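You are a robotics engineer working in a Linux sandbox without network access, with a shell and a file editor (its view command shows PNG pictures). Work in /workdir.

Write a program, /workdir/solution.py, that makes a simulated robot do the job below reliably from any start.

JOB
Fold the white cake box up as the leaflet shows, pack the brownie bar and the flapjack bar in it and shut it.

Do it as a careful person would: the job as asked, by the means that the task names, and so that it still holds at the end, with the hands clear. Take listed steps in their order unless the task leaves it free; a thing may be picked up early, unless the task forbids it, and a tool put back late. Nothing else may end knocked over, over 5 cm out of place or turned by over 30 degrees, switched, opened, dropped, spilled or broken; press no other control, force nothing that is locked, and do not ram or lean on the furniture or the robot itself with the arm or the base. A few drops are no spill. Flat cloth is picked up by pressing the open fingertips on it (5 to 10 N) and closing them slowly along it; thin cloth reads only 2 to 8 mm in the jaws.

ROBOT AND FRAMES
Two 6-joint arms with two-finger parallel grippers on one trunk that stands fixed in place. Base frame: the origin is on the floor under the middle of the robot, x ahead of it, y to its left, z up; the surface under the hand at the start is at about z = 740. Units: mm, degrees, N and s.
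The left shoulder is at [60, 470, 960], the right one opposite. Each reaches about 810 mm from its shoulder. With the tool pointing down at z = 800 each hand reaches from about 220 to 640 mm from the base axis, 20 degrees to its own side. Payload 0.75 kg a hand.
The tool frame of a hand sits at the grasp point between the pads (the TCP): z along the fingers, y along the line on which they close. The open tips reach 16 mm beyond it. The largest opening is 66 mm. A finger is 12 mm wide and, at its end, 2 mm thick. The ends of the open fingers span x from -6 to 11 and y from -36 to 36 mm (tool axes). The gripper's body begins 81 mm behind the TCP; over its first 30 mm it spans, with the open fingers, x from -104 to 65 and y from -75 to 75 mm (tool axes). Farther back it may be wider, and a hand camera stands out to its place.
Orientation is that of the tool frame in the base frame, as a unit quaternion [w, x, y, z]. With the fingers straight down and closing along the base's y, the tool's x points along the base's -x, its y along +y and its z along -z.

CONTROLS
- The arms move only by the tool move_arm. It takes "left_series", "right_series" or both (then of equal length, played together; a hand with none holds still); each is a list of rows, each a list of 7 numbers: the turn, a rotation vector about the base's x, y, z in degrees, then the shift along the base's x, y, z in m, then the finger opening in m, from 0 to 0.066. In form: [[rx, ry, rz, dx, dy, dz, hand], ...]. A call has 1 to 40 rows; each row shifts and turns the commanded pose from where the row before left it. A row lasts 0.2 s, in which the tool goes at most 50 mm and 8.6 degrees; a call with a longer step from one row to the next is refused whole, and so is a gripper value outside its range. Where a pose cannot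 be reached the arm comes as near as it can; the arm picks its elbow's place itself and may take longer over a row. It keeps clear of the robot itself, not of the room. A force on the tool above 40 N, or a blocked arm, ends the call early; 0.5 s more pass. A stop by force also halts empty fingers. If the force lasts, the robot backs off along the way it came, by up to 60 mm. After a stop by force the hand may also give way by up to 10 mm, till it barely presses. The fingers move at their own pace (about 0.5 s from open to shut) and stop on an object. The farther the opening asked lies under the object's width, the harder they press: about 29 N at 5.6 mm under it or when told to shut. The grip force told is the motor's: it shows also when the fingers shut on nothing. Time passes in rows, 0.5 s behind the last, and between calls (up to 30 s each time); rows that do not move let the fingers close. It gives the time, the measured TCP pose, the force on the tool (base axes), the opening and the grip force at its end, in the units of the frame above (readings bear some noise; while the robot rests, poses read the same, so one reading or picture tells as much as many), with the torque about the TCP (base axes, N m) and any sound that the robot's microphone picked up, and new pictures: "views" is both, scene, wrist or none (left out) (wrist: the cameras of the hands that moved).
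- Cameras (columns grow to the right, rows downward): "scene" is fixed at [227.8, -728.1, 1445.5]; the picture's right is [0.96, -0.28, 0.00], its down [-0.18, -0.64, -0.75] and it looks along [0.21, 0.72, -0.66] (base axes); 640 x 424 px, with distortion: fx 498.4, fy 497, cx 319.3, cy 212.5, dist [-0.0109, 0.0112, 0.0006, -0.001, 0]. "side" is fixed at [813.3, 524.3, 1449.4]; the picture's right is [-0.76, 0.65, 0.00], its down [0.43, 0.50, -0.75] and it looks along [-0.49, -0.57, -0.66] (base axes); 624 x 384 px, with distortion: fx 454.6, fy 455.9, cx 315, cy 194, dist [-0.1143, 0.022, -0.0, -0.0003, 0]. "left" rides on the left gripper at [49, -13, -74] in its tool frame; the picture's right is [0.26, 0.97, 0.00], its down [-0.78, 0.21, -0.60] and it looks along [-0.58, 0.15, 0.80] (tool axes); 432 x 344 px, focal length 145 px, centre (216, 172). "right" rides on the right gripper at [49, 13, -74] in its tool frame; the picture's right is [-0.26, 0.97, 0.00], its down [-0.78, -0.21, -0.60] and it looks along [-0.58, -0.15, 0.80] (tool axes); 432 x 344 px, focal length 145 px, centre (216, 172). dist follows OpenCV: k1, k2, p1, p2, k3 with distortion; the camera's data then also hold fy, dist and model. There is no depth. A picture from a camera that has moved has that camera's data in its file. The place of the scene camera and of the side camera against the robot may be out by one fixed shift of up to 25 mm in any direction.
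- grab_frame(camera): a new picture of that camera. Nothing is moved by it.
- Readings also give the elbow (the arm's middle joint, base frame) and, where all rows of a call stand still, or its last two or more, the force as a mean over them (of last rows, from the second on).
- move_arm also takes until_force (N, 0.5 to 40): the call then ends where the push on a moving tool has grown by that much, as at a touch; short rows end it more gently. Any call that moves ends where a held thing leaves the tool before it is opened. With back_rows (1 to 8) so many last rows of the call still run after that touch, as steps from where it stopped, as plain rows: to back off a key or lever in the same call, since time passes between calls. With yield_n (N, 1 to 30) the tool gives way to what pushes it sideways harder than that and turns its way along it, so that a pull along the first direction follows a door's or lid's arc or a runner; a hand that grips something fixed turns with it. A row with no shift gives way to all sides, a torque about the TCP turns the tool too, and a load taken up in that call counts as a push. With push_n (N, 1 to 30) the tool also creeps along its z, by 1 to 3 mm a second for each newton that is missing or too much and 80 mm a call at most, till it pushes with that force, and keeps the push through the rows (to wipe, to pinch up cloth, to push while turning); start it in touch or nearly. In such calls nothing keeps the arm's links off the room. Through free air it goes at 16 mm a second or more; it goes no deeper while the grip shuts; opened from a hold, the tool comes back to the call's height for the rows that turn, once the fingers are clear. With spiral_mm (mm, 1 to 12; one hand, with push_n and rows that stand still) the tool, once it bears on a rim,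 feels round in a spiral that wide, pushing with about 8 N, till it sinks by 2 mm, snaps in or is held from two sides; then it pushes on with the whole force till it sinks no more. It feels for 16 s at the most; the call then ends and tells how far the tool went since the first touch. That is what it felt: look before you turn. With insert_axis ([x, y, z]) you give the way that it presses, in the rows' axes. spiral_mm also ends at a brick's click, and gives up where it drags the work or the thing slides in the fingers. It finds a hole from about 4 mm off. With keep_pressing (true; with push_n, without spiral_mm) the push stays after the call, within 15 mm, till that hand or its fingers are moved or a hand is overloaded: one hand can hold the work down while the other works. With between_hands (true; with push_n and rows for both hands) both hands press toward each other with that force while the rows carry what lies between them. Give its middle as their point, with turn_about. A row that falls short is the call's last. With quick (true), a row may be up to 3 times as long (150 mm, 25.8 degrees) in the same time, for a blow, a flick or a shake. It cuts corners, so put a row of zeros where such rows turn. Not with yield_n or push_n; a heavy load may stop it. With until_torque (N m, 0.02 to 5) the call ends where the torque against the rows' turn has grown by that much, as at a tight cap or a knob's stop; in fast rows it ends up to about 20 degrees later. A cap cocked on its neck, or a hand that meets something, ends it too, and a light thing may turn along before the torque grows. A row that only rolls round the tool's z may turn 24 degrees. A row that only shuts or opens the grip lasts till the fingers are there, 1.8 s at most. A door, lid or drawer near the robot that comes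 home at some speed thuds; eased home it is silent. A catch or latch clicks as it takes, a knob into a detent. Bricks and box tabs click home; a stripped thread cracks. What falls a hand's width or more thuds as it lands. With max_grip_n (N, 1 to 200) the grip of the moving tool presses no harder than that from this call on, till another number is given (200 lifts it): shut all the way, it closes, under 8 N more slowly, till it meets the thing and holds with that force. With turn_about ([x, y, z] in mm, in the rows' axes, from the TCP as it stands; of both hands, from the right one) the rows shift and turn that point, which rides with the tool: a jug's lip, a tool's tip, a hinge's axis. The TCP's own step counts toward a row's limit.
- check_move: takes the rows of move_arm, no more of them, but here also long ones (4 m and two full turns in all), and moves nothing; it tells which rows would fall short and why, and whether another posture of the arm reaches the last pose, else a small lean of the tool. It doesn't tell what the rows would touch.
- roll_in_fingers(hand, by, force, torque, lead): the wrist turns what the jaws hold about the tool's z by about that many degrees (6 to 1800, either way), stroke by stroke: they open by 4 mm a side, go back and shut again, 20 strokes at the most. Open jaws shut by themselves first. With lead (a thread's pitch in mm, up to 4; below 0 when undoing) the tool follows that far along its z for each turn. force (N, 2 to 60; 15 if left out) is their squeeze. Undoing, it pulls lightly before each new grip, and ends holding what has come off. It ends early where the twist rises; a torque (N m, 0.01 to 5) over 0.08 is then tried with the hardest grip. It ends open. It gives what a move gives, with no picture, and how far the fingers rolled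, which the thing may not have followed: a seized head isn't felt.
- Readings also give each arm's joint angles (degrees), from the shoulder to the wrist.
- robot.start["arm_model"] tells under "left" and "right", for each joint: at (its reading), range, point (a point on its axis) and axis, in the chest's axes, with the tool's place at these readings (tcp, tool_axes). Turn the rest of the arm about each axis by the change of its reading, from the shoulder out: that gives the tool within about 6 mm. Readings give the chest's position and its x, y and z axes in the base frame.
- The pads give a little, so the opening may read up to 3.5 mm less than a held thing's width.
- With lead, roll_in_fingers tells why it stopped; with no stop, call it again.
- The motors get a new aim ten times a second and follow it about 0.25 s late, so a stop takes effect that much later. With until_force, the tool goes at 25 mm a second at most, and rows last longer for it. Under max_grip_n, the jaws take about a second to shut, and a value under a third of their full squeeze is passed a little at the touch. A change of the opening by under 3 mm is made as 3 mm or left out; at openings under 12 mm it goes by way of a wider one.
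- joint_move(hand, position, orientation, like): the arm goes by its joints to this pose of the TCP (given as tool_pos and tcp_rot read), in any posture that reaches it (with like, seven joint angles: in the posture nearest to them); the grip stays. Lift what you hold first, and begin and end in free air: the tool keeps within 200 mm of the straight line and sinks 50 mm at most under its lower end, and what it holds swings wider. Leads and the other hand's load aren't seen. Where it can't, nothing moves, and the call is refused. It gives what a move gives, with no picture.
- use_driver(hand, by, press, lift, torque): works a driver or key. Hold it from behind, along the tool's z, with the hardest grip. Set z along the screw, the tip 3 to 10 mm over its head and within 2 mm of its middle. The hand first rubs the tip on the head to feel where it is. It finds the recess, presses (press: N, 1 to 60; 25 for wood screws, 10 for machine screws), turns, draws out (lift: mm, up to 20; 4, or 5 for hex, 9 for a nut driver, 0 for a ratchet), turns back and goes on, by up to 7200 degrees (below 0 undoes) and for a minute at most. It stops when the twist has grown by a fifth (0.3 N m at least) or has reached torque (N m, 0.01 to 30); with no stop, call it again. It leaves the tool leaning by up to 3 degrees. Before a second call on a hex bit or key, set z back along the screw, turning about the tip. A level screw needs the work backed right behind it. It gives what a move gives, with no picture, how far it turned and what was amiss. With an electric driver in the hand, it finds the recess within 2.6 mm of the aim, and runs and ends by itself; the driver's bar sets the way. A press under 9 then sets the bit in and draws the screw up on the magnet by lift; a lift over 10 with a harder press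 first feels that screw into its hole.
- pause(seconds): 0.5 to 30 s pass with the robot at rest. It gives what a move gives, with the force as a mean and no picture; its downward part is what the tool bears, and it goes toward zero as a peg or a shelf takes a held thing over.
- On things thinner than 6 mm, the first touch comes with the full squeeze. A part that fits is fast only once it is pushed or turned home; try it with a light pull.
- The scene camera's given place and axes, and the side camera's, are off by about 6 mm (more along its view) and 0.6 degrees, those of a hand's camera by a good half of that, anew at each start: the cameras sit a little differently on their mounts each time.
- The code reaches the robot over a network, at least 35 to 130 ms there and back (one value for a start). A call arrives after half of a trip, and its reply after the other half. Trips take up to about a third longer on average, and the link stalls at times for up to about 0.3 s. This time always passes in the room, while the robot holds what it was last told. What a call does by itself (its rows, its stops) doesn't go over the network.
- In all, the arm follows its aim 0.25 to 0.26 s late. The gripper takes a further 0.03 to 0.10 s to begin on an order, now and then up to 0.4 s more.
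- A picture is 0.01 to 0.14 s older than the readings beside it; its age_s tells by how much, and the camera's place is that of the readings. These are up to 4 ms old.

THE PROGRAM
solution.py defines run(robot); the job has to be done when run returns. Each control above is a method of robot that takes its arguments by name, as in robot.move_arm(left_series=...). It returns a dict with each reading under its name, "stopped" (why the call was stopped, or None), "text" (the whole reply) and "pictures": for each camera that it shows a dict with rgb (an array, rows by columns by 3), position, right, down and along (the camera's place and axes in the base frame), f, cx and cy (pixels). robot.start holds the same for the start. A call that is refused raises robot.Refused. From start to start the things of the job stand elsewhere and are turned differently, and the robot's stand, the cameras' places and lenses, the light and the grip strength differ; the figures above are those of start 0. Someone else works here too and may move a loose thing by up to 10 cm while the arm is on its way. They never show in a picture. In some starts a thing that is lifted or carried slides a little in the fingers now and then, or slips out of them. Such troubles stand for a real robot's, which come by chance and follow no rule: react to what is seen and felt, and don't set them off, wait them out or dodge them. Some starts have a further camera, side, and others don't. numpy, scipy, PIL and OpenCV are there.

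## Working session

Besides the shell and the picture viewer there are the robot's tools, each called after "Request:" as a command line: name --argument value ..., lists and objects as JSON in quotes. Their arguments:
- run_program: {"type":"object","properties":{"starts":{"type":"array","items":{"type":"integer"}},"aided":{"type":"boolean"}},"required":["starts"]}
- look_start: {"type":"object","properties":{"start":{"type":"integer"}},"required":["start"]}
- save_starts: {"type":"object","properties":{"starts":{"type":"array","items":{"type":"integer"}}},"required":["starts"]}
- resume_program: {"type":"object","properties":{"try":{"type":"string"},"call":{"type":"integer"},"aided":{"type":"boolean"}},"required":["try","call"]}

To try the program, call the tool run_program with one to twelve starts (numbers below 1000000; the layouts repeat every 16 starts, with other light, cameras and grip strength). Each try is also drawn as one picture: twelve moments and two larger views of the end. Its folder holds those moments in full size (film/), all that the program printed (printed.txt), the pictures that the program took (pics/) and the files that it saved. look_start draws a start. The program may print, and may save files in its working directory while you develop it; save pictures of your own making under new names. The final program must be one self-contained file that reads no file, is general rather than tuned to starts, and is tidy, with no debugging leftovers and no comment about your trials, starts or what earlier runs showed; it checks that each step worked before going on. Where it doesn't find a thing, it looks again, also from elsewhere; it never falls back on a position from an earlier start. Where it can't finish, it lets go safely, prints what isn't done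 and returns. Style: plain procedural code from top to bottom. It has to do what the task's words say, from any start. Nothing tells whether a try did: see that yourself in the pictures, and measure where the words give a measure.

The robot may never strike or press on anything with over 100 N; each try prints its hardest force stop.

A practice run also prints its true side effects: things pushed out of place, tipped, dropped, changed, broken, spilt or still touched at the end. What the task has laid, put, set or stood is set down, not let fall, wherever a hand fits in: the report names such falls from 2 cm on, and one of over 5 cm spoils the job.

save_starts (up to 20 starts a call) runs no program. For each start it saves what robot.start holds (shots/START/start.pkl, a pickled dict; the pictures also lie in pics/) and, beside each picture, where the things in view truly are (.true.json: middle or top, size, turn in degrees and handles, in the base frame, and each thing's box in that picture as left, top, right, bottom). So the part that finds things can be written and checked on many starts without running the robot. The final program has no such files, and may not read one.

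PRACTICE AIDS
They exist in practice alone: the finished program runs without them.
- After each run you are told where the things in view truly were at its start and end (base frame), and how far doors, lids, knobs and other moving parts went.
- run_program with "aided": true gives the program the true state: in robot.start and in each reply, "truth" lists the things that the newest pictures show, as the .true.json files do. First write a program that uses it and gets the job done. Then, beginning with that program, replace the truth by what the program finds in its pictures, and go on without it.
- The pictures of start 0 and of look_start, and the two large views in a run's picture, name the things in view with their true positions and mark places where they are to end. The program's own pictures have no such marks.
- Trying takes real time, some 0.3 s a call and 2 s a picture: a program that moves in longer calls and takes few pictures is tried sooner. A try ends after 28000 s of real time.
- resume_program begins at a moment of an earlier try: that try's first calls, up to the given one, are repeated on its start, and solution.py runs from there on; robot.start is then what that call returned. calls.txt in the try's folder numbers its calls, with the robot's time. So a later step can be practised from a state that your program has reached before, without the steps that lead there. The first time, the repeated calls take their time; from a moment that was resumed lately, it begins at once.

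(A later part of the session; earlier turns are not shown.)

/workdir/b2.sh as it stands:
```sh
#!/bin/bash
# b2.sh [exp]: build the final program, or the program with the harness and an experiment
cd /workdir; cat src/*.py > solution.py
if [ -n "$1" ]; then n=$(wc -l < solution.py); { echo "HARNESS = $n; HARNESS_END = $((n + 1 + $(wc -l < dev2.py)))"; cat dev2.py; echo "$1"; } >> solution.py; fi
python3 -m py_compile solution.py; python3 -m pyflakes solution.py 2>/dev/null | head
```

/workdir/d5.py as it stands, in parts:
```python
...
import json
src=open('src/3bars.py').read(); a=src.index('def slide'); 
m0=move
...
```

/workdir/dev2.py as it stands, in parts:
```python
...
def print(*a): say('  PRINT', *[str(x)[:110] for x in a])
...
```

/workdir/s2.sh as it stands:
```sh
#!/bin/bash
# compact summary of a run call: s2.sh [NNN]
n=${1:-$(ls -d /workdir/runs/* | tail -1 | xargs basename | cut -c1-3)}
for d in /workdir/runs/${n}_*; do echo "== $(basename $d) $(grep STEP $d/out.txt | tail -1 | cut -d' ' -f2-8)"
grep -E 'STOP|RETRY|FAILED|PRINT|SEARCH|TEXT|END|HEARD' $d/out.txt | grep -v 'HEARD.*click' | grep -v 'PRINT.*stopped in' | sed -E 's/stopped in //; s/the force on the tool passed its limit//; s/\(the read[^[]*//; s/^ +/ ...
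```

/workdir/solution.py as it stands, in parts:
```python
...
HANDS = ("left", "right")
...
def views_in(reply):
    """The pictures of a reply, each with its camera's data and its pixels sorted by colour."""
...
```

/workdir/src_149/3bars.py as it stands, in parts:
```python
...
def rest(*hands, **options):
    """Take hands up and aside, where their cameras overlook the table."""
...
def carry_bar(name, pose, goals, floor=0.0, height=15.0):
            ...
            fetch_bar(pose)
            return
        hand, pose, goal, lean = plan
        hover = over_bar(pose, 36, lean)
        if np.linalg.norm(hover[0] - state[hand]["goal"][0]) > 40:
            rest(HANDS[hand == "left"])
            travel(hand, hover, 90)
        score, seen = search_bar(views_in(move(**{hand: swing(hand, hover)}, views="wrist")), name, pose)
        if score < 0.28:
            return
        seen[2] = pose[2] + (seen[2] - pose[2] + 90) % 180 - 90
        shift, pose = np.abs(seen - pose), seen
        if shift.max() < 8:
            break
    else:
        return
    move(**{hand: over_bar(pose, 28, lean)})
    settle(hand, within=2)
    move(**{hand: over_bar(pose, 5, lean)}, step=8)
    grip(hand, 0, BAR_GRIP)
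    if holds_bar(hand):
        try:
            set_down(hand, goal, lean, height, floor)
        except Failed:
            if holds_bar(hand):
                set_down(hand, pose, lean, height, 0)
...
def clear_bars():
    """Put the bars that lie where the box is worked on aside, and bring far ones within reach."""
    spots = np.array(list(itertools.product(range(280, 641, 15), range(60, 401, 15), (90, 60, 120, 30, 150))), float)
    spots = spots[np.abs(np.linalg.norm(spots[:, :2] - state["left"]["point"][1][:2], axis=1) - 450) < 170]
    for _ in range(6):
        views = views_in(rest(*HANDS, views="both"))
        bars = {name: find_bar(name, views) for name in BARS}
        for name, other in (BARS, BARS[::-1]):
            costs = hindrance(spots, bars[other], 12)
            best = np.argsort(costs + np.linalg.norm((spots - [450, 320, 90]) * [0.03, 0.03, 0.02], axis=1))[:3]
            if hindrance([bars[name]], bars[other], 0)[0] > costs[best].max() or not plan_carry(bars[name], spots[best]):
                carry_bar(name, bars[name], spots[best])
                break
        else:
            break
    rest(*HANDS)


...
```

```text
truly, at the start (base frame, mm): white cake box middle [449.0, -41.0, 741.0], turned 150.0 degrees; brownie bar middle [270.0, 239.0, 749.0], turned -120.0 degrees; white cake box inside top [448.0, -42.0, 743.0], turned 150.0 degrees; flapjack bar middle [476.0, 199.0, 749.0], turned 111.0 degrees; white cake box right back ear middle [300.0, -84.0, 741.0], turned to 0.0 degrees (shut 90.0, open 0.0); white cake box back wall middle [393.0, -139.0, 741.0], turned to -0.0 degrees (shut 90.0, open 0.0); white cake box right lid wing middle [253.0, -187.0, 741.0], turned to 0.0 degrees (shut 90.0, open 0.0); white cake box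 lid middle [339.0, -233.0, 741.0], turned to 0.0 degrees (shut 90.0, open 0.0); white cake box right side middle [356.0, 13.0, 741.0], turned to -0.0 degrees (shut 90.0, open 0.0); white cake box right front ear middle [412.0, 111.0, 741.0], turned to -0.0 degrees (shut 90.0, open 0.0); white cake box left back ear middle [487.0, -192.0, 741.0], turned to 0.0 degrees (shut 90.0, open 0.0); white cake box left lid wing middle [422.0, -284.0, 741.0], turned to 0.0 degrees (shut 90.0, open 0.0); white cake box inner wall middle [535.0, 109.0, 741.0], turned to -0.0 degrees (shut 90.0, open 0.0); white cake box wall top middle [521.0, 83.0, 741.0], turned to -0.0 degrees (shut 90.0, open 0.0); white cake box left side middle [543.0, -95.0, 741.0], turned to -0.0 degrees (shut 90.0, open 0.0); white cake box lid flap middle [288.0, -322.0, 741.0], turned to 0.0 degrees (shut 90.0, open 0.0)
truly, at the end (base frame, mm): white cake box middle [407.0, 107.0, 741.0], turned 178.0 degrees; brownie bar middle [405.0, 128.0, 752.0], turned -93.0 degrees; white cake box inside top [406.0, 105.0, 743.0], turned 178.0 degrees; flapjack bar middle [404.0, 68.0, 752.0], turned 88.0 degrees; white cake box wall top middle [409.0, 190.0, 794.0], turned to 91.1 degrees (shut 90.0, open 0.0); white cake box right front ear middle [357.0, 192.0, 768.0], turned to 89.6 degrees (shut 90.0, open 0.0); white cake box front wall middle [409.0, 193.0, 768.0], turned to 89.5 degrees (shut 90.0, open 0.0); white cake box inner wall middle [409.0, 186.0, 768.0], turned to 88.5 degrees (shut 90.0, open 0.0); white cake box lid flap middle [409.0, 182.0, 772.0], turned to 87.1 degrees (shut 90.0, open 0.0); white cake box left front ear middle [461.0, 188.0, 767.0], turned to 89.6 degrees (shut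 90.0, open 0.0); white cake box lid middle [406.0, 100.0, 794.0], turned to 92.3 degrees (shut 90.0, open 0.0); white cake box right lid wing middle [331.0, 105.0, 774.0], turned to 94.0 degrees (shut 90.0, open 0.0); white cake box right side middle [325.0, 109.0, 768.0], turned to 89.7 degrees (shut 90.0, open 0.0); white cake box left lid wing middle [481.0, 101.0, 774.0], turned to 97.2 degrees (shut 90.0, open 0.0); white cake box left side middle [487.0, 104.0, 768.0], turned to 91.3 degrees (shut 90.0, open 0.0); white cake box right back ear middle [352.0, 26.0, 768.0], turned to 91.1 degrees (shut 90.0, open 0.0)
truly, parts that move: white cake box right back ear turns from 90 (shut) to 0 (open) degrees: 0 at the start, -49.9 to 158.6 on the way, 91.1 at the end; white cake box back wall turns from 90 (shut) to 0 (open) degrees: -0 at the start, -0.9 to 90.6 on the way, 87.7 at the end; white cake box right lid wing turns from 90 (shut) to 0 (open) degrees: 0 at the start, 0 to 158 on the way, 94 at the end; white cake box lid turns from 90 (shut) to 0 (open) degrees: 0 at the start, -0.1 to 92.3 on the way, 92.3 at the end; white cake box right side turns from 90 (shut) to 0 (open) degrees: -0 at the start, -0 to 152.3 on the way, 89.7 at the end; white cake box right front ear turns from 90 (shut) to 0 (open) degrees: -0 at the start, -49.9 to 153.9 on the way, 89.6 at the end; white cake box left back ear turns from 90 (shut) to 0 (open) degrees: 0 at the start, -70.3 to 159.4 on the way, 91.9 at the end; white cake box left lid wing turns from 90 (shut) to 0 (open) degrees: 0 at the start, 0 to 163.6 on the way, 97.2 at the end

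start 197: the program ran to its end; ended at 1147 s after 577 calls; force stops 0; side effects: none; picture: runs/150_start197/film.png
truly, at the start (base frame, mm): white cake box middle [409.0, -111.0, 741.0], turned -175.0 degrees; brownie bar middle [314.0, 228.0, 749.0], turned 164.0 degrees; white cake box inside top [410.0, -112.0, 743.0], turned -175.0 degrees; flapjack bar middle [477.0, 253.0, 749.0], turned 139.0 degrees; white cake box right front ear middle [292.0, -7.0, 741.0], turned to -0.0 degrees (shut 90.0, open 0.0); white cake box right side middle [302.0, -120.0, 741.0], turned to -0.0 degrees (shut 90.0, open 0.0); white cake box front wall middle [400.0, 2.0, 741.0], turned to -0.0 degrees (shut 90.0, open 0.0); white cake box wall top middle [397.0, 32.0, 741.0], turned to -0.0 degrees (shut 90.0, open 0.0); white cake box inner wall middle [395.0, 61.0, 741.0], turned to -0.0 degrees (shut 90.0, open 0.0); white cake box right back ear middle [311.0, -232.0, 741.0], turned to 0.0 degrees (shut 90.0, open 0.0); white cake box back wall middle [419.0, -223.0, 741.0], turned to -0.0 degrees (shut 90.0, open 0.0); white cake box left front ear middle [508.0, 11.0, 741.0], turned to -0.0 degrees (shut 90.0, open 0.0); white cake box left side middle [517.0, -101.0, 741.0], turned to -0.0 degrees (shut 90.0, open 0.0); white cake box right lid wing middle [331.0, -343.0, 741.0], turned to 0.0 degrees (shut 90.0, open 0.0); white cake box left back ear middle [527.0, -214.0, 741.0], turned to 0.0 degrees (shut 90.0, open 0.0)
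truly, at the end (base frame, mm): white cake box middle [384.0, 108.0, 741.0], turned 180.0 degrees; brownie bar middle [384.0, 127.0, 752.0], turned 90.0 degrees; white cake box inside top [384.0, 106.0, 743.0], turned 180.0 degrees; flapjack bar middle [384.0, 67.0, 752.0], turned 90.0 degrees; white cake box wall top middle [385.0, 192.0, 794.0], turned to 94.4 degrees (shut 90.0, open 0.0); white cake box right front ear middle [333.0, 192.0, 767.0], turned to 89.6 degrees (shut 90.0, open 0.0); white cake box front wall middle [385.0, 195.0, 768.0], turned to 89.5 degrees (shut 90.0, open 0.0); white cake box inner wall middle [385.0, 188.0, 768.0], turned to 86.0 degrees (shut 90.0, open 0.0); white cake box lid flap middle [385.0, 184.0, 772.0], turned to 85.8 degrees (shut 90.0, open 0.0); white cake box left front ear middle [436.0, 191.0, 767.0], turned to 89.6 degrees (shut 90.0, open 0.0); white cake box lid middle [384.0, 101.0, 794.0], turned to 92.7 degrees (shut 90.0, open 0.0); white cake box right lid wing middle [309.0, 105.0, 773.0], turned to 93.6 degrees (shut 90.0, open 0.0); white cake box right side middle [303.0, 108.0, 768.0], turned to 91.3 degrees (shut 90.0, open 0.0); white cake box left lid wing middle [459.0, 104.0, 773.0], turned to 95.8 degrees (shut 90.0, open 0.0); white cake box left side middle [465.0, 108.0, 768.0], turned to 91.3 degrees (shut 90.0, open 0.0); white cake box right back ear middle [332.0, 25.0, 767.0], turned to 89.5 degrees (shut 90.0, open 0.0)
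truly, parts that move: white cake box right front ear turns from 90 (shut) to 0 (open) degrees: -0 at the start, -64.5 to 148.1 on the way, 89.6 at the end; white cake box right side turns from 90 (shut) to 0 (open) degrees: -0 at the start, -0 to 156.6 on the way, 91.3 at the end; white cake box front wall turns from 90 (shut) to 0 (open) degrees: -0 at the start, -0.1 to 90.5 on the way, 89.5 at the end; white cake box wall top turns from 90 (shut) to 0 (open) degrees: -0 at the start, -0.1 to 96.9 on the way, 94.4 at the end; white cake box inner wall turns from 90 (shut) to 0 (open) degrees: -0 at the start, -0 to 111.5 on the way, 86 at the end; white cake box right back ear turns from 90 (shut) to 0 (open) degrees: 0 at the start, -64.5 to 156.2 on the way, 89.5 at the end; white cake box back wall turns from 90 (shut) to 0 (open) degrees: -0 at the start, -1.5 to 90.6 on the way, 87.6 at the end; white cake box left front ear turns from 90 (shut) to 0 (open) degrees: -0 at the start, -72.6 to 154.5 on the way, 89.6 at the end

start 198: the program ran to its end; ended at 1252 s after 648 calls; force stops 0; side effects: none; picture: runs/150_start198/film.png
truly, at the start (base frame, mm): white cake box middle [420.0, -283.0, 741.0], turned 141.0 degrees; brownie bar middle [363.0, 2.0, 749.0], turned -88.0 degrees; white cake box inside top [419.0, -285.0, 743.0], turned 141.0 degrees; flapjack bar middle [526.0, -28.0, 749.0], turned 71.0 degrees; white cake box back wall middle [349.0, -372.0, 741.0], turned to -0.0 degrees (shut 90.0, open 0.0); white cake box right back ear middle [265.0, -304.0, 741.0], turned to 0.0 degrees (shut 90.0, open 0.0); white cake box right side middle [335.0, -216.0, 741.0], turned to -0.0 degrees (shut 90.0, open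 0.0); white cake box right front ear middle [406.0, -128.0, 741.0], turned to -0.0 degrees (shut 90.0, open 0.0); white cake box lid middle [281.0, -456.0, 741.0], turned to 0.0 degrees (shut 90.0, open 0.0); white cake box right lid wing middle [203.0, -398.0, 741.0], turned to 0.0 degrees (shut 90.0, open 0.0); white cake box left back ear middle [433.0, -439.0, 741.0], turned to 0.0 degrees (shut 90.0, open 0.0); white cake box left side middle [504.0, -351.0, 741.0], turned to -0.0 degrees (shut 90.0, open 0.0); white cake box left lid wing middle [355.0, -520.0, 741.0], turned to 0.0 degrees (shut 90.0, open 0.0); leaflet middle [505.0, -550.0, 873.0], turned -132.0 degrees; white cake box front wall middle [490.0, -195.0, 741.0], turned to -0.0 degrees (shut 90.0, open 0.0); white cake box inner wall middle [528.0, -149.0, 741.0], turned to -0.0 degrees (shut 90.0, open 0.0)
truly, at the end (base frame, mm): white cake box middle [399.0, 96.0, 741.0], turned 177.0 degrees; brownie bar middle [401.0, 120.0, 752.0], turned -93.0 degrees; white cake box inside top [399.0, 94.0, 743.0], turned 177.0 degrees; flapjack bar middle [399.0, 57.0, 752.0], turned 86.0 degrees; white cake box wall top middle [404.0, 179.0, 794.0], turned to 91.2 degrees (shut 90.0, open 0.0); white cake box right front ear middle [352.0, 182.0, 768.0], turned to 89.6 degrees (shut 90.0, open 0.0); white cake box front wall middle [404.0, 183.0, 768.0], turned to 89.5 degrees (shut 90.0, open 0.0); white cake box inner wall middle [403.0, 176.0, 768.0], turned to 88.4 degrees (shut 90.0, open 0.0); white cake box lid flap middle [403.0, 171.0, 772.0], turned to 87.1 degrees (shut 90.0, open 0.0); white cake box left front ear middle [455.0, 177.0, 767.0], turned to 89.6 degrees (shut 90.0, open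 0.0); leaflet middle [505.0, -550.0, 873.0], turned -132.0 degrees; white cake box right lid wing middle [324.0, 96.0, 774.0], turned to 94.0 degrees (shut 90.0, open 0.0); white cake box right side middle [318.0, 100.0, 768.0], turned to 90.4 degrees (shut 90.0, open 0.0); white cake box lid middle [399.0, 89.0, 794.0], turned to 92.3 degrees (shut 90.0, open 0.0); white cake box left lid wing middle [474.0, 89.0, 774.0], turned to 96.7 degrees (shut 90.0, open 0.0); white cake box left side middle [480.0, 92.0, 768.0], turned to 91.4 degrees (shut 90.0, open 0.0)
truly, parts that move: white cake box back wall turns from 90 (shut) to 0 (open) degrees: -0 at the start, -1.7 to 90.5 on the way, 87.7 at the end; white cake box right back ear turns from 90 (shut) to 0 (open) degrees: 0 at the start, -62 to 156.2 on the way, 90.4 at the end; white cake box right side turns from 90 (shut) to 0 (open) degrees: -0 at the start, -0 to 155.9 on the way, 90.4 at the end; white cake box right front ear turns from 90 (shut) to 0 (open) degrees: -0 at the start, -62.1 to 149.7 on the way, 89.6 at the end; white cake box lid turns from 90 (shut) to 0 (open) degrees: 0 at the start, -0.7 to 92.3 on the way, 92.3 at the end; white cake box right lid wing turns from 90 (shut) to 0 (open) degrees: 0 at the start, 0 to 158.1 on the way, 94 at the end; white cake box left back ear turns from 90 (shut) to 0 (open) degrees: 0 at the start, -67 to 159.5 on the way, 91.7 at the end; white cake box left side turns from 90 (shut) to 0 (open) degrees: -0 at the start, -0 to 157.6 on the way, 91.4 at the end

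start 199: the program ran to its end; ended at 1213 s after 607 calls; force stops 0; side effects: none; picture: runs/150_start199/film.png
truly, at the start (base frame, mm): white cake box middle [342.0, -123.0, 741.0], turned -152.0 degrees; brownie bar middle [281.0, 207.0, 749.0], turned -78.0 degrees; white cake box inside top [343.0, -125.0, 743.0], turned -152.0 degrees; flapjack bar middle [452.0, 204.0, 749.0], turned 167.0 degrees; white cake box right side middle [246.0, -173.0, 741.0], turned to -0.0 degrees (shut 90.0, open 0.0); white cake box back wall middle [394.0, -223.0, 741.0], turned to -0.0 degrees (shut 90.0, open 0.0); white cake box right back ear middle [298.0, -273.0, 741.0], turned to 0.0 degrees (shut 90.0, open 0.0); white cake box inner wall middle [262.0, 30.0, 741.0], turned to -0.0 degrees (shut 90.0, open 0.0); white cake box left front ear middle [386.0, 27.0, 741.0], turned to -0.0 degrees (shut 90.0, open 0.0); white cake box front wall middle [289.0, -23.0, 741.0], turned to -0.0 degrees (shut 90.0, open 0.0); white cake box wall top middle [276.0, 4.0, 741.0], turned to -0.0 degrees (shut 90.0, open 0.0); white cake box left side middle [438.0, -73.0, 741.0], turned to -0.0 degrees (shut 90.0, open 0.0); white cake box right front ear middle [194.0, -73.0, 741.0], turned to -0.0 degrees (shut 90.0, open 0.0); white cake box left back ear middle [490.0, -173.0, 741.0], turned to 0.0 degrees (shut 90.0, open 0.0); white cake box lid middle [444.0, -319.0, 741.0], turned to 0.0 degrees (shut 90.0, open 0.0); white cake box right lid wing middle [359.0, -367.0, 741.0], turned to 0.0 degrees (shut 90.0, open 0.0)
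truly, at the end (base frame, mm): white cake box middle [392.0, 109.0, 741.0], turned 180.0 degrees; brownie bar middle [393.0, 130.0, 752.0], turned -91.0 degrees; white cake box inside top [392.0, 107.0, 743.0], turned 180.0 degrees; flapjack bar middle [393.0, 68.0, 752.0], turned 90.0 degrees; white cake box wall top middle [393.0, 193.0, 795.0], turned to 90.1 degrees (shut 90.0, open 0.0); white cake box right front ear middle [340.0, 193.0, 768.0], turned to 89.6 degrees (shut 90.0, open 0.0); white cake box front wall middle [393.0, 196.0, 768.0], turned to 89.5 degrees (shut 90.0, open 0.0); white cake box lid flap middle [393.0, 185.0, 774.0], turned to 88.2 degrees (shut 90.0, open 0.0); white cake box inner wall middle [393.0, 189.0, 768.0], turned to 89.2 degrees (shut 90.0, open 0.0); white cake box left front ear middle [444.0, 192.0, 767.0], turned to 89.6 degrees (shut 90.0, open 0.0); white cake box lid middle [392.0, 102.0, 795.0], turned to 91.5 degrees (shut 90.0, open 0.0); white cake box right lid wing middle [317.0, 106.0, 775.0], turned to 94.7 degrees (shut 90.0, open 0.0); white cake box right side middle [311.0, 109.0, 768.0], turned to 89.8 degrees (shut 90.0, open 0.0); white cake box left lid wing middle [468.0, 106.0, 775.0], turned to 93.4 degrees (shut 90.0, open 0.0); white cake box left side middle [473.0, 109.0, 768.0], turned to 91.4 degrees (shut 90.0, open 0.0); white cake box right back ear middle [340.0, 28.0, 768.0], turned to 93.8 degrees (shut 90.0, open 0.0)
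truly, parts that move: white cake box right side turns from 90 (shut) to 0 (open) degrees: -0 at the start, -0 to 154.8 on the way, 89.8 at the end; white cake box back wall turns from 90 (shut) to 0 (open) degrees: -0 at the start, -1.4 to 90.6 on the way, 88 at the end; white cake box right back ear turns from 90 (shut) to 0 (open) degrees: 0 at the start, -58.5 to 159.5 on the way, 93.8 at the end; white cake box inner wall turns from 90 (shut) to 0 (open) degrees: -0 at the start, -0 to 132 on the way, 89.2 at the end; white cake box left front ear turns from 90 (shut) to 0 (open) degrees: -0 at the start, -70.3 to 148.8 on the way, 89.6 at the end; white cake box front wall turns from 90 (shut) to 0 (open) degrees: -0 at the start, -0.1 to 90.6 on the way, 89.5 at the end; white cake box wall top turns from 90 (shut) to 0 (open) degrees: -0 at the start, -0.1 to 95 on the way, 90.1 at the end; white cake box left side turns from 90 (shut) to 0 (open) degrees: -0 at the start, -0 to 158.5 on the way, 91.4 at the end
```

```bash
cd /workdir && ./s2.sh
```

```text
== 150_start164 29 shut ok call 631 t=1198 cpu=2
RETRY bring_blank 1
STOP 321 roll_front:1281>brush:287 row 2 (left hand): the held thing left the tool; the commanded pose is now the measu [-6.  7.  1.] [ 1. -1.  3.]
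END RS=90 LS=91 RFE=90 LFE=90 RBE=90 LBE=90 FW=90 WT=93 IW=88 BW=88 LID=93 RW=97 LW=95 LF=85 [-1. 19. 12.] [  4. -43.  12.]
== 150_start165 29 shut ok call 578 t=1106 cpu=2
END RS=90 LS=91 RFE=90 LFE=90 RBE=90 LBE=94 FW=90 WT=94 IW=87 BW=41 LID=93 RW=93 LW=96 LF=86 [ 1. 19. 12.] [  2. -45.  12.]
== 150_start166 29 shut ok call 642 t=1265 cpu=2
RETRY bring_blank 1
RETRY bring_blank 2
END RS=90 LS=90 RFE=90 LFE=90 RBE=86 LBE=95 FW=90 WT=90 IW=90 BW=36 LID=92 RW=93 LW=96 LF=87 [ 1. 24. 12.] [ -2. -38.  12.]
== 150_start167 29 shut ok call 641 t=1232 cpu=2
RETRY bring_blank 1
STOP 206 fold_ear:1169>brush:287 row 11 (right hand): the held thing left the tool; the commanded pose is now the mea [ 4. -1.  2.] [-0. -0. -0.]
STOP 327 roll_front:1284>pinch_wall:1215>grip:295 row 1 (left hand): the held thing left the tool; the commanded pose is now the measu [-1.  1.  0.] [
SEARCH [389.1 -13.9  -0.1] -> [389.1  -5.9  -0.1]
RETRY roll_front 1
END RS=91 LS=91 RFE=90 LFE=90 RBE=94 LBE=95 FW=90 WT=94 IW=86 BW=42 LID=92 RW=95 LW=96 LF=88 [ 0. 22. 12.] [ -1. -39.  12.]
== 150_start180 29 shut ok call 626 t=1178 cpu=2
RETRY bring_blank 1
STOP 311 roll_front:1281>brush:287 row 2 (left hand): the held thing left the tool; the commanded pose is now the measu [ 6. -6.  3.] [-4. -4.  2.]
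RETRY pack flapjack -40 1
END RS=90 LS=91 RFE=90 LFE=90 RBE=90 LBE=94 FW=90 WT=92 IW=88 BW=42 LID=93 RW=91 LW=97 LF=86 [ 2. 19. 12.] [  3. -44.  12.]
== 150_start181 29 shut ok call 589 t=1153 cpu=2
STOP 100 lift_flap:1088>bear:272>shift_aim:264 row 4 (right hand): the held thing left the tool; the commanded pose is now the meas [-4. -1. -1.] [-0.
END RS=91 LS=91 RFE=90 LFE=90 RBE=90 LBE=94 FW=90 WT=92 IW=88 BW=41 LID=92 RW=96 LW=97 LF=86 [ 2. 20. 12.] [ -3. -40.  12.]
== 150_start182 29 shut ok call 696 t=1328 cpu=2
RETRY bring_blank 1
STOP 83 bring_blank:1018>slide:1001 row 8 (right hand):  at 40 N [-11.  11.   3.] [12.  5. -1.]
SEARCH [ 405.  -137.6  -31.9] -> [ 401.  -117.6  -24.7]
RETRY bring_blank 2
RETRY bring_blank 3
STOP 479 lift_flap:1083 row 3 (right hand):  at 40 N [-2. -1. -1.] [-3. -2.  2.]
SEARCH [406.3  95.7  -0.1] -> [406.3  91.7  -0.1]
RETRY lift_flap LF 1
END RS=91 LS=91 RFE=90 LFE=90 RBE=94 LBE=94 FW=90 WT=90 IW=90 BW=41 LID=92 RW=95 LW=92 LF=88 [ 3. 24. 12.] [  1. -41.  12.]
== 150_start183 29 shut ok call 609 t=1164 cpu=2
RETRY bring_blank 1
STOP 316 roll_front:1281>brush:287 row 2 (left hand): the held thing left the tool; the commanded pose is now the measu [ 9. -7.  2.] [-4. -5.  3.]
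STOP 393 lift_flap:1088>bear:272>shift_aim:264 row 4 (right hand): the held thing left the tool; the commanded pose is now the meas [1. 0. 1.] [-4. -5
END RS=90 LS=91 RFE=90 LFE=90 RBE=90 LBE=93 FW=90 WT=89 IW=90 BW=41 LID=94 RW=94 LW=96 LF=85 [ 4. 21. 12.] [ -1. -44.  12.]
== 150_start196 29 shut ok call 620 t=1207 cpu=2
RETRY bring_blank 1
STOP 311 roll_front:1281>brush:287 row 2 (left hand): the held thing left the tool; the commanded pose is now the measu [ 10. -10.   3.] [-3. -4.  3.]
RETRY lift_flap RW 1
END RS=90 LS=91 RFE=90 LFE=90 RBE=91 LBE=94 FW=90 WT=91 IW=88 BW=42 LID=92 RW=94 LW=97 LF=87 [-3. 21. 12.] [ -2. -39.  12.]
== 150_start197 29 shut ok call 577 t=1145 cpu=2
STOP 284 roll_front:1281>brush:287 row 2 (left hand): the held thing left the tool; the commanded pose is now the measu [-4.  3.  0.] [-1. -1.  1.]
STOP 351 lift_flap:1088>bear:272>shift_aim:264 row 4 (right hand): the held thing left the tool; the commanded pose is now the meas [-3.  1. -1.] [-6.
END RS=91 LS=91 RFE=90 LFE=90 RBE=90 LBE=93 FW=90 WT=94 IW=86 BW=41 LID=93 RW=94 LW=96 LF=86 [-0. 19. 12.] [  0. -41.  12.]
== 150_start198 29 shut ok call 648 t=1251 cpu=2
RETRY bring_blank 1
RETRY bring_blank 2
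STOP 422 lift_flap:1088>bear:272>shift_aim:264 row 4 (right hand): the held thing left the tool; the commanded pose is now the meas [-4. -1. -0.] [-6.
END RS=90 LS=91 RFE=90 LFE=90 RBE=87 LBE=94 FW=90 WT=91 IW=88 BW=39 LID=92 RW=94 LW=97 LF=87 [ 1. 24. 12.] [  2. -39.  12.]
== 150_start199 29 shut ok call 607 t=1211 cpu=2
RETRY bring_blank 1
STOP 198 fold_ear:1169>brush:287 row 11 (right hand): the held thing left the tool; the commanded pose is now the mea [-3.  4.  2.] [-1. -2. -1.]
RETRY pack flapjack -40 1
END RS=90 LS=91 RFE=90 LFE=90 RBE=94 LBE=96 FW=90 WT=90 IW=89 BW=42 LID=92 RW=95 LW=93 LF=88 [ 1. 21. 12.] [  1. -41.  12.]
```

```bash
cd /workdir && for s in 180 199; do echo == $s; sed -n '/STEP 27/,/STEP 28/p' runs/150_start$s/out.txt | cut -c1-150; done; echo == 182; sed -n '/STEP 1 /,/STEP 2 /p' runs/150_start182/out.txt | grep -v -e ' bar ' -e plan -e grip | cut -c1-150
```

```text
== 180
STEP 27 pack brownie 22 ok call 547 t=1035 cpu=1 peak 18 l pack:1432>overlook:843>travel:352 | BW=42
  #551 located [388.1 102.3  -1.8] dbox [ 3.9 -2.3 -0.2] bare 0.002 | 
  #551 bar flapjack 0.41 [538. 389. 124.] true [544.0, 384.0, 749.0] 121.00 0
  #552 bar flapjack 0.70 [539. 389. 120.] true [544.0, 384.0, 749.0] 121.00 0
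  plan ('left', array([539., 389., 120.]), array([386.8,  62.3,  88.2]), (0, 0))
  #555 bar flapjack 0.44 [552. 391. 124.] true [499.0, 349.0, 749.0] 121.00 0
  plan ('left', array([552., 391., 124.]), array([386.8,  62.3,  88.2]), (0, 0))
  #556 bar flapjack 0.45 [552. 391. 124.] true [499.0, 349.0, 749.0] 121.00 0
  #559 grip carry_bar:917 0.00 25.40
  #562 bar flapjack 0.00 [338.1 102.3 -10. ] true [499.0, 349.0, 749.0] 121.00 0
  RETRY pack flapjack -40 1
  #566 located [388.4 102.2  -2. ] dbox [ 3.6 -2.2 -0. ] bare 0.000 | 
  #566 bar flapjack 0.46 [493. 353. 122.] true [499.0, 349.0, 749.0] 121.00 0
  #567 bar flapjack 0.71 [493. 354. 122.] true [499.0, 349.0, 749.0] 121.00 0
  plan ('left', array([493., 354., 122.]), array([387. ,  62.2,  88. ]), (0, 0))
  #570 bar flapjack 0.71 [494. 353. 122.] true [499.0, 349.0, 749.0] 121.00 0
  #577 grip carry_bar:917 44.60 4.00
  #584 bar flapjack 0.65 [388.4  60.2  86. ] true [393.0, 57.0, 752.0] 88.00 0
STEP 28 pack flapjack -40 ok call 585 t=1100 cpu=1 peak 22 l pack:1431>carry_bar:920>set_down:885>settle:319 | 
== 199
STEP 27 pack brownie 22 ok call 535 t=1069 cpu=1 peak 18 l pack:1432>overlook:843>travel:352 | BW=42
  #539 located [394.  105.1  -0.3] dbox [-3.  -0.1  0.3] bare 0.009 | 
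  #539 bar flapjack 0.46 [543. 314.  92.] true [539.0, 316.0, 749.0] 92.00 0
  #540 bar flapjack 0.70 [543. 314.  92.] true [539.0, 316.0, 749.0] 92.00 0
  plan ('left', array([543., 314.,  92.]), array([393.8,  65.1,  89.7]), (0, 0))
  #543 bar flapjack 0.41 [563. 271.  97.] true [488.0, 268.0, 749.0] 91.00 0
  plan ('left', array([563., 271.,  97.]), array([393.8,  65.1,  89.7]), (0, 0))
  #546 bar flapjack 0.45 [562. 266.  90.] true [488.0, 268.0, 749.0] 91.00 0
  #549 grip carry_bar:917 0.20 0.00
  #552 bar flapjack 0.00 [357.   72.1  80. ] true [488.0, 268.0, 749.0] 91.00 0
  RETRY pack flapjack -40 1
  #556 located [393.8 105.1  -0. ] dbox [-2.8 -0.1  0. ] bare 0.008 | 
  #556 bar flapjack 0.53 [492. 266.  91.] true [488.0, 268.0, 749.0] 91.00 0
  #557 bar flapjack 0.70 [493. 266.  91.] true [488.0, 268.0, 749.0] 91.00 0
  plan ('left', array([493., 266.,  91.]), array([393.8,  65.1,  90. ]), (0, 0))
  #560 bar flapjack 0.71 [492. 265.  91.] true [488.0, 268.0, 749.0] 91.00 0
  #563 grip carry_bar:917 44.40 4.90
  #568 bar flapjack 0.64 [393.8  64.1  90. ] true [393.0, 66.0, 752.0] 90.00 0
STEP 28 pack flapjack -40 ok call 569 t=1132 cpu=1 peak 19 l pack:1431>carry_bar:920>set_down:884 | 
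== 182
STEP 1 choose_places ok call 15 t=65 cpu=0 peak 0 r calibrate:787 |  [390. -70.   0.] [395. -15.   0.] [405.  90.   0.]
  #56 located [ 421.3 -281.4  -38.6] dbox [-1.3 -1.6 -0.4] bare 0.000 | 
  #60 located [ 421.5 -281.1  -38.5] dbox [-1.5 -1.9 -0.5] bare 0.000 | 
  #68 located [ 405.5 -137.9  -32.1] dbox [-1.5 -2.1  0.1] bare 0.000 | 
  RETRY bring_blank 1
  #75 located [ 405.5 -137.9  -32.1] dbox [-1.5 -2.1  0.1] bare 0.000 | 
  #80 located [ 405.  -137.6  -31.9] dbox [-1.  -2.4 -0.1] bare 0.000 | 
  STOP 83 bring_blank:1018>slide:1001 stopped in row 8 (right hand): the force on the tool passed its limit at 40 N (the readings are [-11.  11.   3.]
  PRINT Cut short in logged: stopped in row 8 (right hand): the force on the tool passed its limit at 40 N (the readings are from after the
  SEARCH [ 405.  -137.6  -31.9] -> [ 401.  -117.6  -24.7]
  RETRY bring_blank 2
  #99 located [ 401.7 -116.9  -24.4] dbox [-0.7 -2.1 -0.6] bare 0.001 | 
  #104 located [ 401.7 -116.8  -24.4] dbox [-0.7 -2.2 -0.6] bare 0.002 | 
  #112 located [395.7 -75.8  -5. ] dbox [-1.7 -2.2  0. ] bare 0.000 | 
  RETRY bring_blank 3
  #119 located [395.6 -75.9  -5. ] dbox [-1.6 -2.1  0. ] bare 0.001 | 
  #124 located [395.8 -75.7  -5. ] dbox [-1.8 -2.3  0. ] bare 0.002 | 
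  #132 located [393.5 -68.5  -1.9] dbox [-1.5 -2.5 -0.1] bare 0.001 | 
STEP 2 bring_blank ok call 133 t=258 cpu=9 peak 31 l bring_blank:1008>clear_bars:971>carry_bar:905 | 
```

```bash
cd /workdir && cat > t33.py <<'E'
import glob,re,numpy as np
rows=[]
for f in sorted(glob.glob('runs/*/out.txt')):
    if int(f[5:8])<88: continue
    L=open(f).read().split('\n')
    for i,l in enumerate(L[:-1]):
        if l.startswith('  plan (') and ' bar ' in L[i+1]:
            m=re.search(r"array\(\[(.*?)\]\).*\), (\(.*?\))\)$",l); exp=np.array(m[1].replace(',',' ').split(),float)
            n=re.search(r"#(\d+) bar \w+ (\S+) \[(.*?)\] true \[(.*?)\] (\S+)",L[i+1])
            prev=[re.search(r'#(\d+)',x) for x in L[max(0,i-3):i]]; prev=[int(p[1]) for p in prev if p]
            if not n: continue
            seen=np.array(n[3].split(),float); tr=np.array(n[4].split(','),float)
            rows.append((float(n[2]),np.linalg.norm(seen[:2]-tr[:2]),np.abs(seen[:2]-exp[:2]).max(),m[2],f[5:17],n[1]))
print(len(rows)); 
s=np.array([r[0] for r in rows]); print(np.histogram(s,[0,.28,.4,.45,.5,.55,.6,.65,.7,1]))
for r in sorted(rows):
    if r[0]<0.6 or r[1]>15: print('%.2f err %.0f shift %.0f'%r[:3],*r[3:])
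E
python3 t33.py
```

```text
308
(array([  0,   4,  20,   7,   2,   1,  20, 148, 106]), array([0.  , 0.28, 0.4 , 0.45, 0.5 , 0.55, 0.6 , 0.65, 0.7 , 1.  ]))
0.30 err 2 shift 64 (0, 0) 095_start104 21
0.35 err 2 shift 73 (0, 0) 095_start110 585
0.35 err 68 shift 61 (0, 0) 120_start140 20
0.37 err 6 shift 75 (0, 0) 127_start160 32
0.40 err 2 shift 67 (0, 0) 127_start157 593
0.41 err 75 shift 43 (0, 0) 150_start199 543
0.42 err 5 shift 67 (0, 0) 107_start122 492
0.42 err 6 shift 79 (0, 0) 097_start111 20
0.43 err 6 shift 1 (0, 0.85) 097_start118 50
0.43 err 68 shift 67 (0, 0.85) 088_start102 32
0.43 err 68 shift 1 (0, 0) 120_start140 23
0.43 err 69 shift 67 (0, 0.85) 118_start134 34
0.43 err 71 shift 68 (0, 0.85) 097_start118 33
0.44 err 4 shift 1 (0, 0.85) 088_start102 46
0.44 err 6 shift 1 (0, 0.85) 150_start198 43
0.44 err 8 shift 2 (0, 0.85) 120_start150 37
0.44 err 68 shift 13 (0, 0) 150_start180 555
0.44 err 69 shift 1 (0, 0.3) 088_start102 35
0.44 err 69 shift 0 (0, 0.3) 118_start134 71
0.44 err 69 shift 66 (0, 0.85) 118_start134 54
0.44 err 69 shift 67 (0, 0.85) 118_start134 68
0.44 err 70 shift 1 (0, 0.3) 118_start134 57
0.44 err 70 shift 2 (0, 0.3) 118_start134 37
0.44 err 72 shift 3 (0, 0.3) 097_start118 36
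0.45 err 6 shift 1 (0, 0.85) 118_start134 83
0.45 err 8 shift 3 (0, 0.85) 150_start166 34
0.45 err 8 shift 65 (0, 0.3) 118_start134 51
0.45 err 68 shift 0 (0, 0) 150_start180 556
0.45 err 69 shift 66 (0, 0.85) 118_start134 48
0.45 err 74 shift 5 (0, 0) 150_start199 546
0.49 err 8 shift 50 (0, 0) 088_start101 19
0.52 err 7 shift 42 (0, 0) 118_start129 20
0.53 err 5 shift 2 (0, 0.55) 150_start182 36
0.55 err 8 shift 50 (0, 0) 118_start130 524
```

```bash
cd /workdir && python3 - <<'E'
p='src/3bars.py'; s=open(p).read()
old='''        if score < 0.28:
            return
        seen[2] = pose[2] + (seen[2] - pose[2] + 90) % 180 - 90
        shift, pose = np.abs(seen - pose), seen
        if shift.max() < 8:
            break
'''
new='''        seen[2] = pose[2] + (seen[2] - pose[2] + 90) % 180 - 90
        agrees, pose = np.abs(seen - pose).max() < 8, seen
        # An upright hand sees both ends of a bar under it; a new place is not taken on one end alone.
        if score < (0.28 if agrees or lean[1] > 0.5 else 0.55):
            return
        if agrees:
            break
'''
assert old in s; s=s.replace(old,new)
old='''    for _ in range(6):
        views = views_in(rest(*HANDS, views="both"))
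'''
assert old in s; s=s.replace(old,old.replace('range(6)','range(9)'))
open(p,'w').write(s)
E
./b2.sh; awk 'length>125{print FNR": "length}' solution.py; diff final_149.py solution.py; grep -c HARNESS solution.py
```

```text
906,907d905
<         if score < 0.28:
<             return
909,910c907,911
<         shift, pose = np.abs(seen - pose), seen
<         if shift.max() < 8:
---
>         agrees, pose = np.abs(seen - pose).max() < 8, seen
>         # An upright hand sees both ends of a bar under it; a new place is not taken on one end alone.
>         if score < (0.28 if agrees or lean[1] > 0.5 else 0.55):
>             return
>         if agrees:
964c965
<     for _ in range(6):
---
>     for _ in range(9):
1540c1541
<             print("Cut short:", trouble)
---
>             print("Cut short in %s:" % step.__name__, trouble)
0
```

Request:
run_program --starts '[1012,1013,1014,1015,1016,1017,1018,1019,1020,1021,1022,1023]' --aided false

```text
start 1012: the program ran to its end; ended at 1199 s after 592 calls; force stops 0; side effects: none; picture: runs/151_start1012/film.png
truly, at the start (base frame, mm): white cake box middle [449.0, -41.0, 741.0], turned 150.0 degrees; brownie bar middle [270.0, 239.0, 749.0], turned -120.0 degrees; white cake box inside top [448.0, -42.0, 743.0], turned 150.0 degrees; flapjack bar middle [476.0, 199.0, 749.0], turned 111.0 degrees; white cake box right back ear middle [300.0, -84.0, 741.0], turned to 0.0 degrees (shut 90.0, open 0.0); white cake box back wall middle [393.0, -139.0, 741.0], turned to -0.0 degrees (shut 90.0, open 0.0); white cake box right side middle [356.0, 13.0, 741.0], turned to -0.0 degrees (shut 90.0, open 0.0); white cake box right lid wing middle [253.0, -187.0, 741.0], turned to 0.0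 degrees (shut 90.0, open 0.0); white cake box lid middle [339.0, -233.0, 741.0], turned to 0.0 degrees (shut 90.0, open 0.0); white cake box left back ear middle [487.0, -192.0, 741.0], turned to 0.0 degrees (shut 90.0, open 0.0); white cake box left lid wing middle [422.0, -284.0, 741.0], turned to 0.0 degrees (shut 90.0, open 0.0); white cake box left side middle [543.0, -95.0, 741.0], turned to -0.0 degrees (shut 90.0, open 0.0); white cake box right front ear middle [412.0, 111.0, 741.0], turned to -0.0 degrees (shut 90.0, open 0.0); white cake box lid flap middle [288.0, -322.0, 741.0], turned to 0.0 degrees (shut 90.0, open 0.0); white cake box front wall middle [506.0, 58.0, 741.0], turned to -0.0 degrees (shut 90.0, open 0.0); white cake box wall top middle [521.0, 83.0, 741.0], turned to -0.0 degrees (shut 90.0, open 0.0)
truly, at the end (base frame, mm): white cake box middle [403.0, 103.0, 741.0], turned -180.0 degrees; brownie bar middle [399.0, 121.0, 752.0], turned -90.0 degrees; white cake box wall top middle [402.0, 187.0, 794.0], turned to 92.7 degrees (shut 90.0, open 0.0); white cake box front wall middle [402.0, 190.0, 768.0], turned to 89.5 degrees (shut 90.0, open 0.0); white cake box inner wall middle [403.0, 183.0, 768.0], turned to 87.7 degrees (shut 90.0, open 0.0); white cake box lid flap middle [403.0, 179.0, 769.0], turned to 85.0 degrees (shut 90.0, open 0.0); white cake box left front ear middle [454.0, 187.0, 768.0], turned to 89.6 degrees (shut 90.0, open 0.0); white cake box lid middle [403.0, 96.0, 793.0], turned to 93.5 degrees (shut 90.0, open 0.0); white cake box right side middle [322.0, 103.0, 768.0], turned to 90.1 degrees (shut 90.0, open 0.0); white cake box right lid wing middle [327.0, 99.0, 772.0], turned to 93.2 degrees (shut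 90.0, open 0.0); white cake box left lid wing middle [478.0, 100.0, 772.0], turned to 96.1 degrees (shut 90.0, open 0.0); white cake box left side middle [484.0, 104.0, 768.0], turned to 90.7 degrees (shut 90.0, open 0.0); white cake box right back ear middle [352.0, 19.0, 768.0], turned to 89.5 degrees (shut 90.0, open 0.0); white cake box back wall middle [404.0, 16.0, 768.0], turned to 87.7 degrees (shut 90.0, open 0.0); white cake box left back ear middle [456.0, 20.0, 768.0], turned to 89.5 degrees (shut 90.0, open 0.0)
truly, parts that move: white cake box right back ear turns from 90 (shut) to 0 (open) degrees: 0 at the start, -66.1 to 158.5 on the way, 89.5 at the end; white cake box back wall turns from 90 (shut) to 0 (open) degrees: -0 at the start, -1.8 to 90.6 on the way, 87.7 at the end; white cake box right side turns from 90 (shut) to 0 (open) degrees: -0 at the start, -0 to 157.1 on the way, 90.1 at the end; white cake box right lid wing turns from 90 (shut) to 0 (open) degrees: 0 at the start, 0 to 157.6 on the way, 93.2 at the end; white cake box lid turns from 90 (shut) to 0 (open) degrees: 0 at the start, -0.7 to 93.5 on the way, 93.5 at the end; white cake box left back ear turns from 90 (shut) to 0 (open) degrees: 0 at the start, -72.9 to 158.7 on the way, 89.5 at the end; white cake box left lid wing turns from 90 (shut) to 0 (open) degrees: 0 at the start, 0 to 162.7 on the way, 96.1 at the end; white cake box left side turns from 90 (shut) to 0 (open) degrees: -0 at the start, -0 to 159.3 on the way, 90.7 at the end
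The box is folded, packed and shut.

start 1013: the program ran to its end; ended at 1149 s after 575 calls; force stops 0; side effects: none; picture: runs/151_start1013/film.png
truly, at the start (base frame, mm): white cake box middle [410.0, -110.0, 741.0], turned -175.0 degrees; brownie bar middle [314.0, 229.0, 749.0], turned 164.0 degrees; white cake box inside top [410.0, -112.0, 743.0], turned -175.0 degrees; flapjack bar middle [477.0, 254.0, 749.0], turned 139.0 degrees; white cake box inner wall middle [395.0, 62.0, 741.0], turned to -0.0 degrees (shut 90.0, open 0.0); white cake box right side middle [302.0, -120.0, 741.0], turned to -0.0 degrees (shut 90.0, open 0.0); white cake box wall top middle [397.0, 32.0, 741.0], turned to -0.0 degrees (shut 90.0, open 0.0); white cake box right front ear middle [292.0, -7.0, 741.0], turned to -0.0 degrees (shut 90.0, open 0.0); white cake box right back ear middle [311.0, -232.0, 741.0], turned to 0.0 degrees (shut 90.0, open 0.0); white cake box front wall middle [400.0, 2.0, 741.0], turned to -0.0 degrees (shut 90.0, open 0.0); white cake box back wall middle [419.0, -223.0, 741.0], turned to -0.0 degrees (shut 90.0, open 0.0); white cake box left front ear middle [508.0, 11.0, 741.0], turned to -0.0 degrees (shut 90.0, open 0.0); white cake box left side middle [517.0, -101.0, 741.0], turned to -0.0 degrees (shut 90.0, open 0.0); white cake box left back ear middle [527.0, -213.0, 741.0], turned to 0.0 degrees (shut 90.0, open 0.0); white cake box right lid wing middle [331.0, -343.0, 741.0], turned to 0.0 degrees (shut 90.0, open 0.0); white cake box lid middle [428.0, -331.0, 741.0], turned to 0.0 degrees (shut 90.0, open 0.0)
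truly, at the end (base frame, mm): white cake box middle [387.0, 107.0, 741.0], turned -179.0 degrees; brownie bar middle [384.0, 128.0, 752.0], turned 92.0 degrees; flapjack bar middle [386.0, 66.0, 752.0], turned 92.0 degrees; white cake box wall top middle [385.0, 191.0, 794.0], turned to 92.8 degrees (shut 90.0, open 0.0); white cake box right front ear middle [334.0, 190.0, 767.0], turned to 89.6 degrees (shut 90.0, open 0.0); white cake box front wall middle [385.0, 194.0, 768.0], turned to 89.5 degrees (shut 90.0, open 0.0); white cake box lid flap middle [385.0, 183.0, 776.0], turned to 88.6 degrees (shut 90.0, open 0.0); white cake box inner wall middle [385.0, 187.0, 768.0], turned to 86.4 degrees (shut 90.0, open 0.0); white cake box left front ear middle [437.0, 192.0, 767.0], turned to 89.6 degrees (shut 90.0, open 0.0); white cake box lid middle [387.0, 100.0, 796.0], turned to 91.0 degrees (shut 90.0, open 0.0); white cake box right lid wing middle [312.0, 103.0, 776.0], turned to 96.8 degrees (shut 90.0, open 0.0); white cake box right side middle [306.0, 106.0, 768.0], turned to 91.3 degrees (shut 90.0, open 0.0); white cake box left lid wing middle [462.0, 106.0, 776.0], turned to 94.1 degrees (shut 90.0, open 0.0); white cake box left side middle [468.0, 109.0, 768.0], turned to 91.3 degrees (shut 90.0, open 0.0); white cake box right back ear middle [337.0, 25.0, 767.0], turned to 92.8 degrees (shut 90.0, open 0.0); white cake box back wall middle [388.0, 20.0, 768.0], turned to 87.7 degrees (shut 90.0, open 0.0)
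truly, parts that move: white cake box inner wall turns from 90 (shut) to 0 (open) degrees: -0 at the start, -0 to 111.2 on the way, 86.4 at the end; white cake box right side turns from 90 (shut) to 0 (open) degrees: -0 at the start, -0 to 158.6 on the way, 91.3 at the end; white cake box wall top turns from 90 (shut) to 0 (open) degrees: -0 at the start, -0 to 98 on the way, 92.8 at the end; white cake box right front ear turns from 90 (shut) to 0 (open) degrees: -0 at the start, -70.8 to 149.2 on the way, 89.6 at the end; white cake box right back ear turns from 90 (shut) to 0 (open) degrees: 0 at the start, -70.8 to 157.7 on the way, 92.8 at the end; white cake box front wall turns from 90 (shut) to 0 (open) degrees: -0 at the start, -0.1 to 90.5 on the way, 89.5 at the end; white cake box back wall turns from 90 (shut) to 0 (open) degrees: -0 at the start, -1.5 to 90.6 on the way, 87.7 at the end; white cake box left front ear turns from 90 (shut) to 0 (open) degrees: -0 at the start, -68.9 to 150.9 on the way, 89.6 at the end
The box is folded, packed and shut.

start 1014: the program ran to its end; ended at 1214 s after 604 calls; force stops 0; side effects: none; picture: runs/151_start1014/film.png
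truly, at the start (base frame, mm): white cake box middle [420.0, -283.0, 741.0], turned 141.0 degrees; brownie bar middle [363.0, 2.0, 749.0], turned -87.0 degrees; white cake box inside top [419.0, -285.0, 743.0], turned 141.0 degrees; flapjack bar middle [526.0, -28.0, 749.0], turned 71.0 degrees; white cake box back wall middle [349.0, -372.0, 741.0], turned to -0.0 degrees (shut 90.0, open 0.0); leaflet middle [505.0, -550.0, 873.0], turned -132.0 degrees; white cake box left back ear middle [434.0, -439.0, 741.0], turned to 0.0 degrees (shut 90.0, open 0.0); white cake box right back ear middle [265.0, -304.0, 741.0], turned to 0.0 degrees (shut 90.0, open 0.0); white cake box left side middle [504.0, -351.0, 741.0], turned to -0.0 degrees (shut 90.0, open 0.0); white cake box lid middle [281.0, -456.0, 741.0], turned to 0.0 degrees (shut 90.0, open 0.0); white cake box right side middle [335.0, -216.0, 741.0], turned to -0.0 degrees (shut 90.0, open 0.0); white cake box left lid wing middle [355.0, -520.0, 741.0], turned to 0.0 degrees (shut 90.0, open 0.0); white cake box right front ear middle [406.0, -128.0, 741.0], turned to -0.0 degrees (shut 90.0, open 0.0); white cake box right lid wing middle [203.0, -398.0, 741.0], turned to 0.0 degrees (shut 90.0, open 0.0); white cake box front wall middle [491.0, -195.0, 741.0], turned to -0.0 degrees (shut 90.0, open 0.0); white cake box left front ear middle [574.0, -263.0, 741.0], turned to -0.0 degrees (shut 90.0, open 0.0)
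truly, at the end (base frame, mm): white cake box middle [402.0, 91.0, 741.0], turned 180.0 degrees; brownie bar middle [401.0, 115.0, 752.0], turned -90.0 degrees; white cake box inside top [402.0, 89.0, 743.0], turned 180.0 degrees; flapjack bar middle [403.0, 52.0, 752.0], turned 90.0 degrees; white cake box wall top middle [402.0, 174.0, 794.0], turned to 92.0 degrees (shut 90.0, open 0.0); white cake box right front ear middle [350.0, 174.0, 768.0], turned to 89.6 degrees (shut 90.0, open 0.0); white cake box front wall middle [402.0, 177.0, 768.0], turned to 89.5 degrees (shut 90.0, open 0.0); white cake box lid flap middle [402.0, 166.0, 776.0], turned to 88.4 degrees (shut 90.0, open 0.0); white cake box inner wall middle [402.0, 170.0, 768.0], turned to 87.2 degrees (shut 90.0, open 0.0); white cake box left front ear middle [454.0, 174.0, 768.0], turned to 89.6 degrees (shut 90.0, open 0.0); leaflet middle [505.0, -550.0, 873.0], turned -132.0 degrees; white cake box lid middle [402.0, 83.0, 796.0], turned to 91.1 degrees (shut 90.0, open 0.0); white cake box right lid wing middle [326.0, 87.0, 776.0], turned to 94.0 degrees (shut 90.0, open 0.0); white cake box right side middle [321.0, 91.0, 768.0], turned to 91.0 degrees (shut 90.0, open 0.0); white cake box left lid wing middle [476.0, 87.0, 776.0], turned to 96.2 degrees (shut 90.0, open 0.0); white cake box left side middle [483.0, 90.0, 768.0], turned to 90.0 degrees (shut 90.0, open 0.0)
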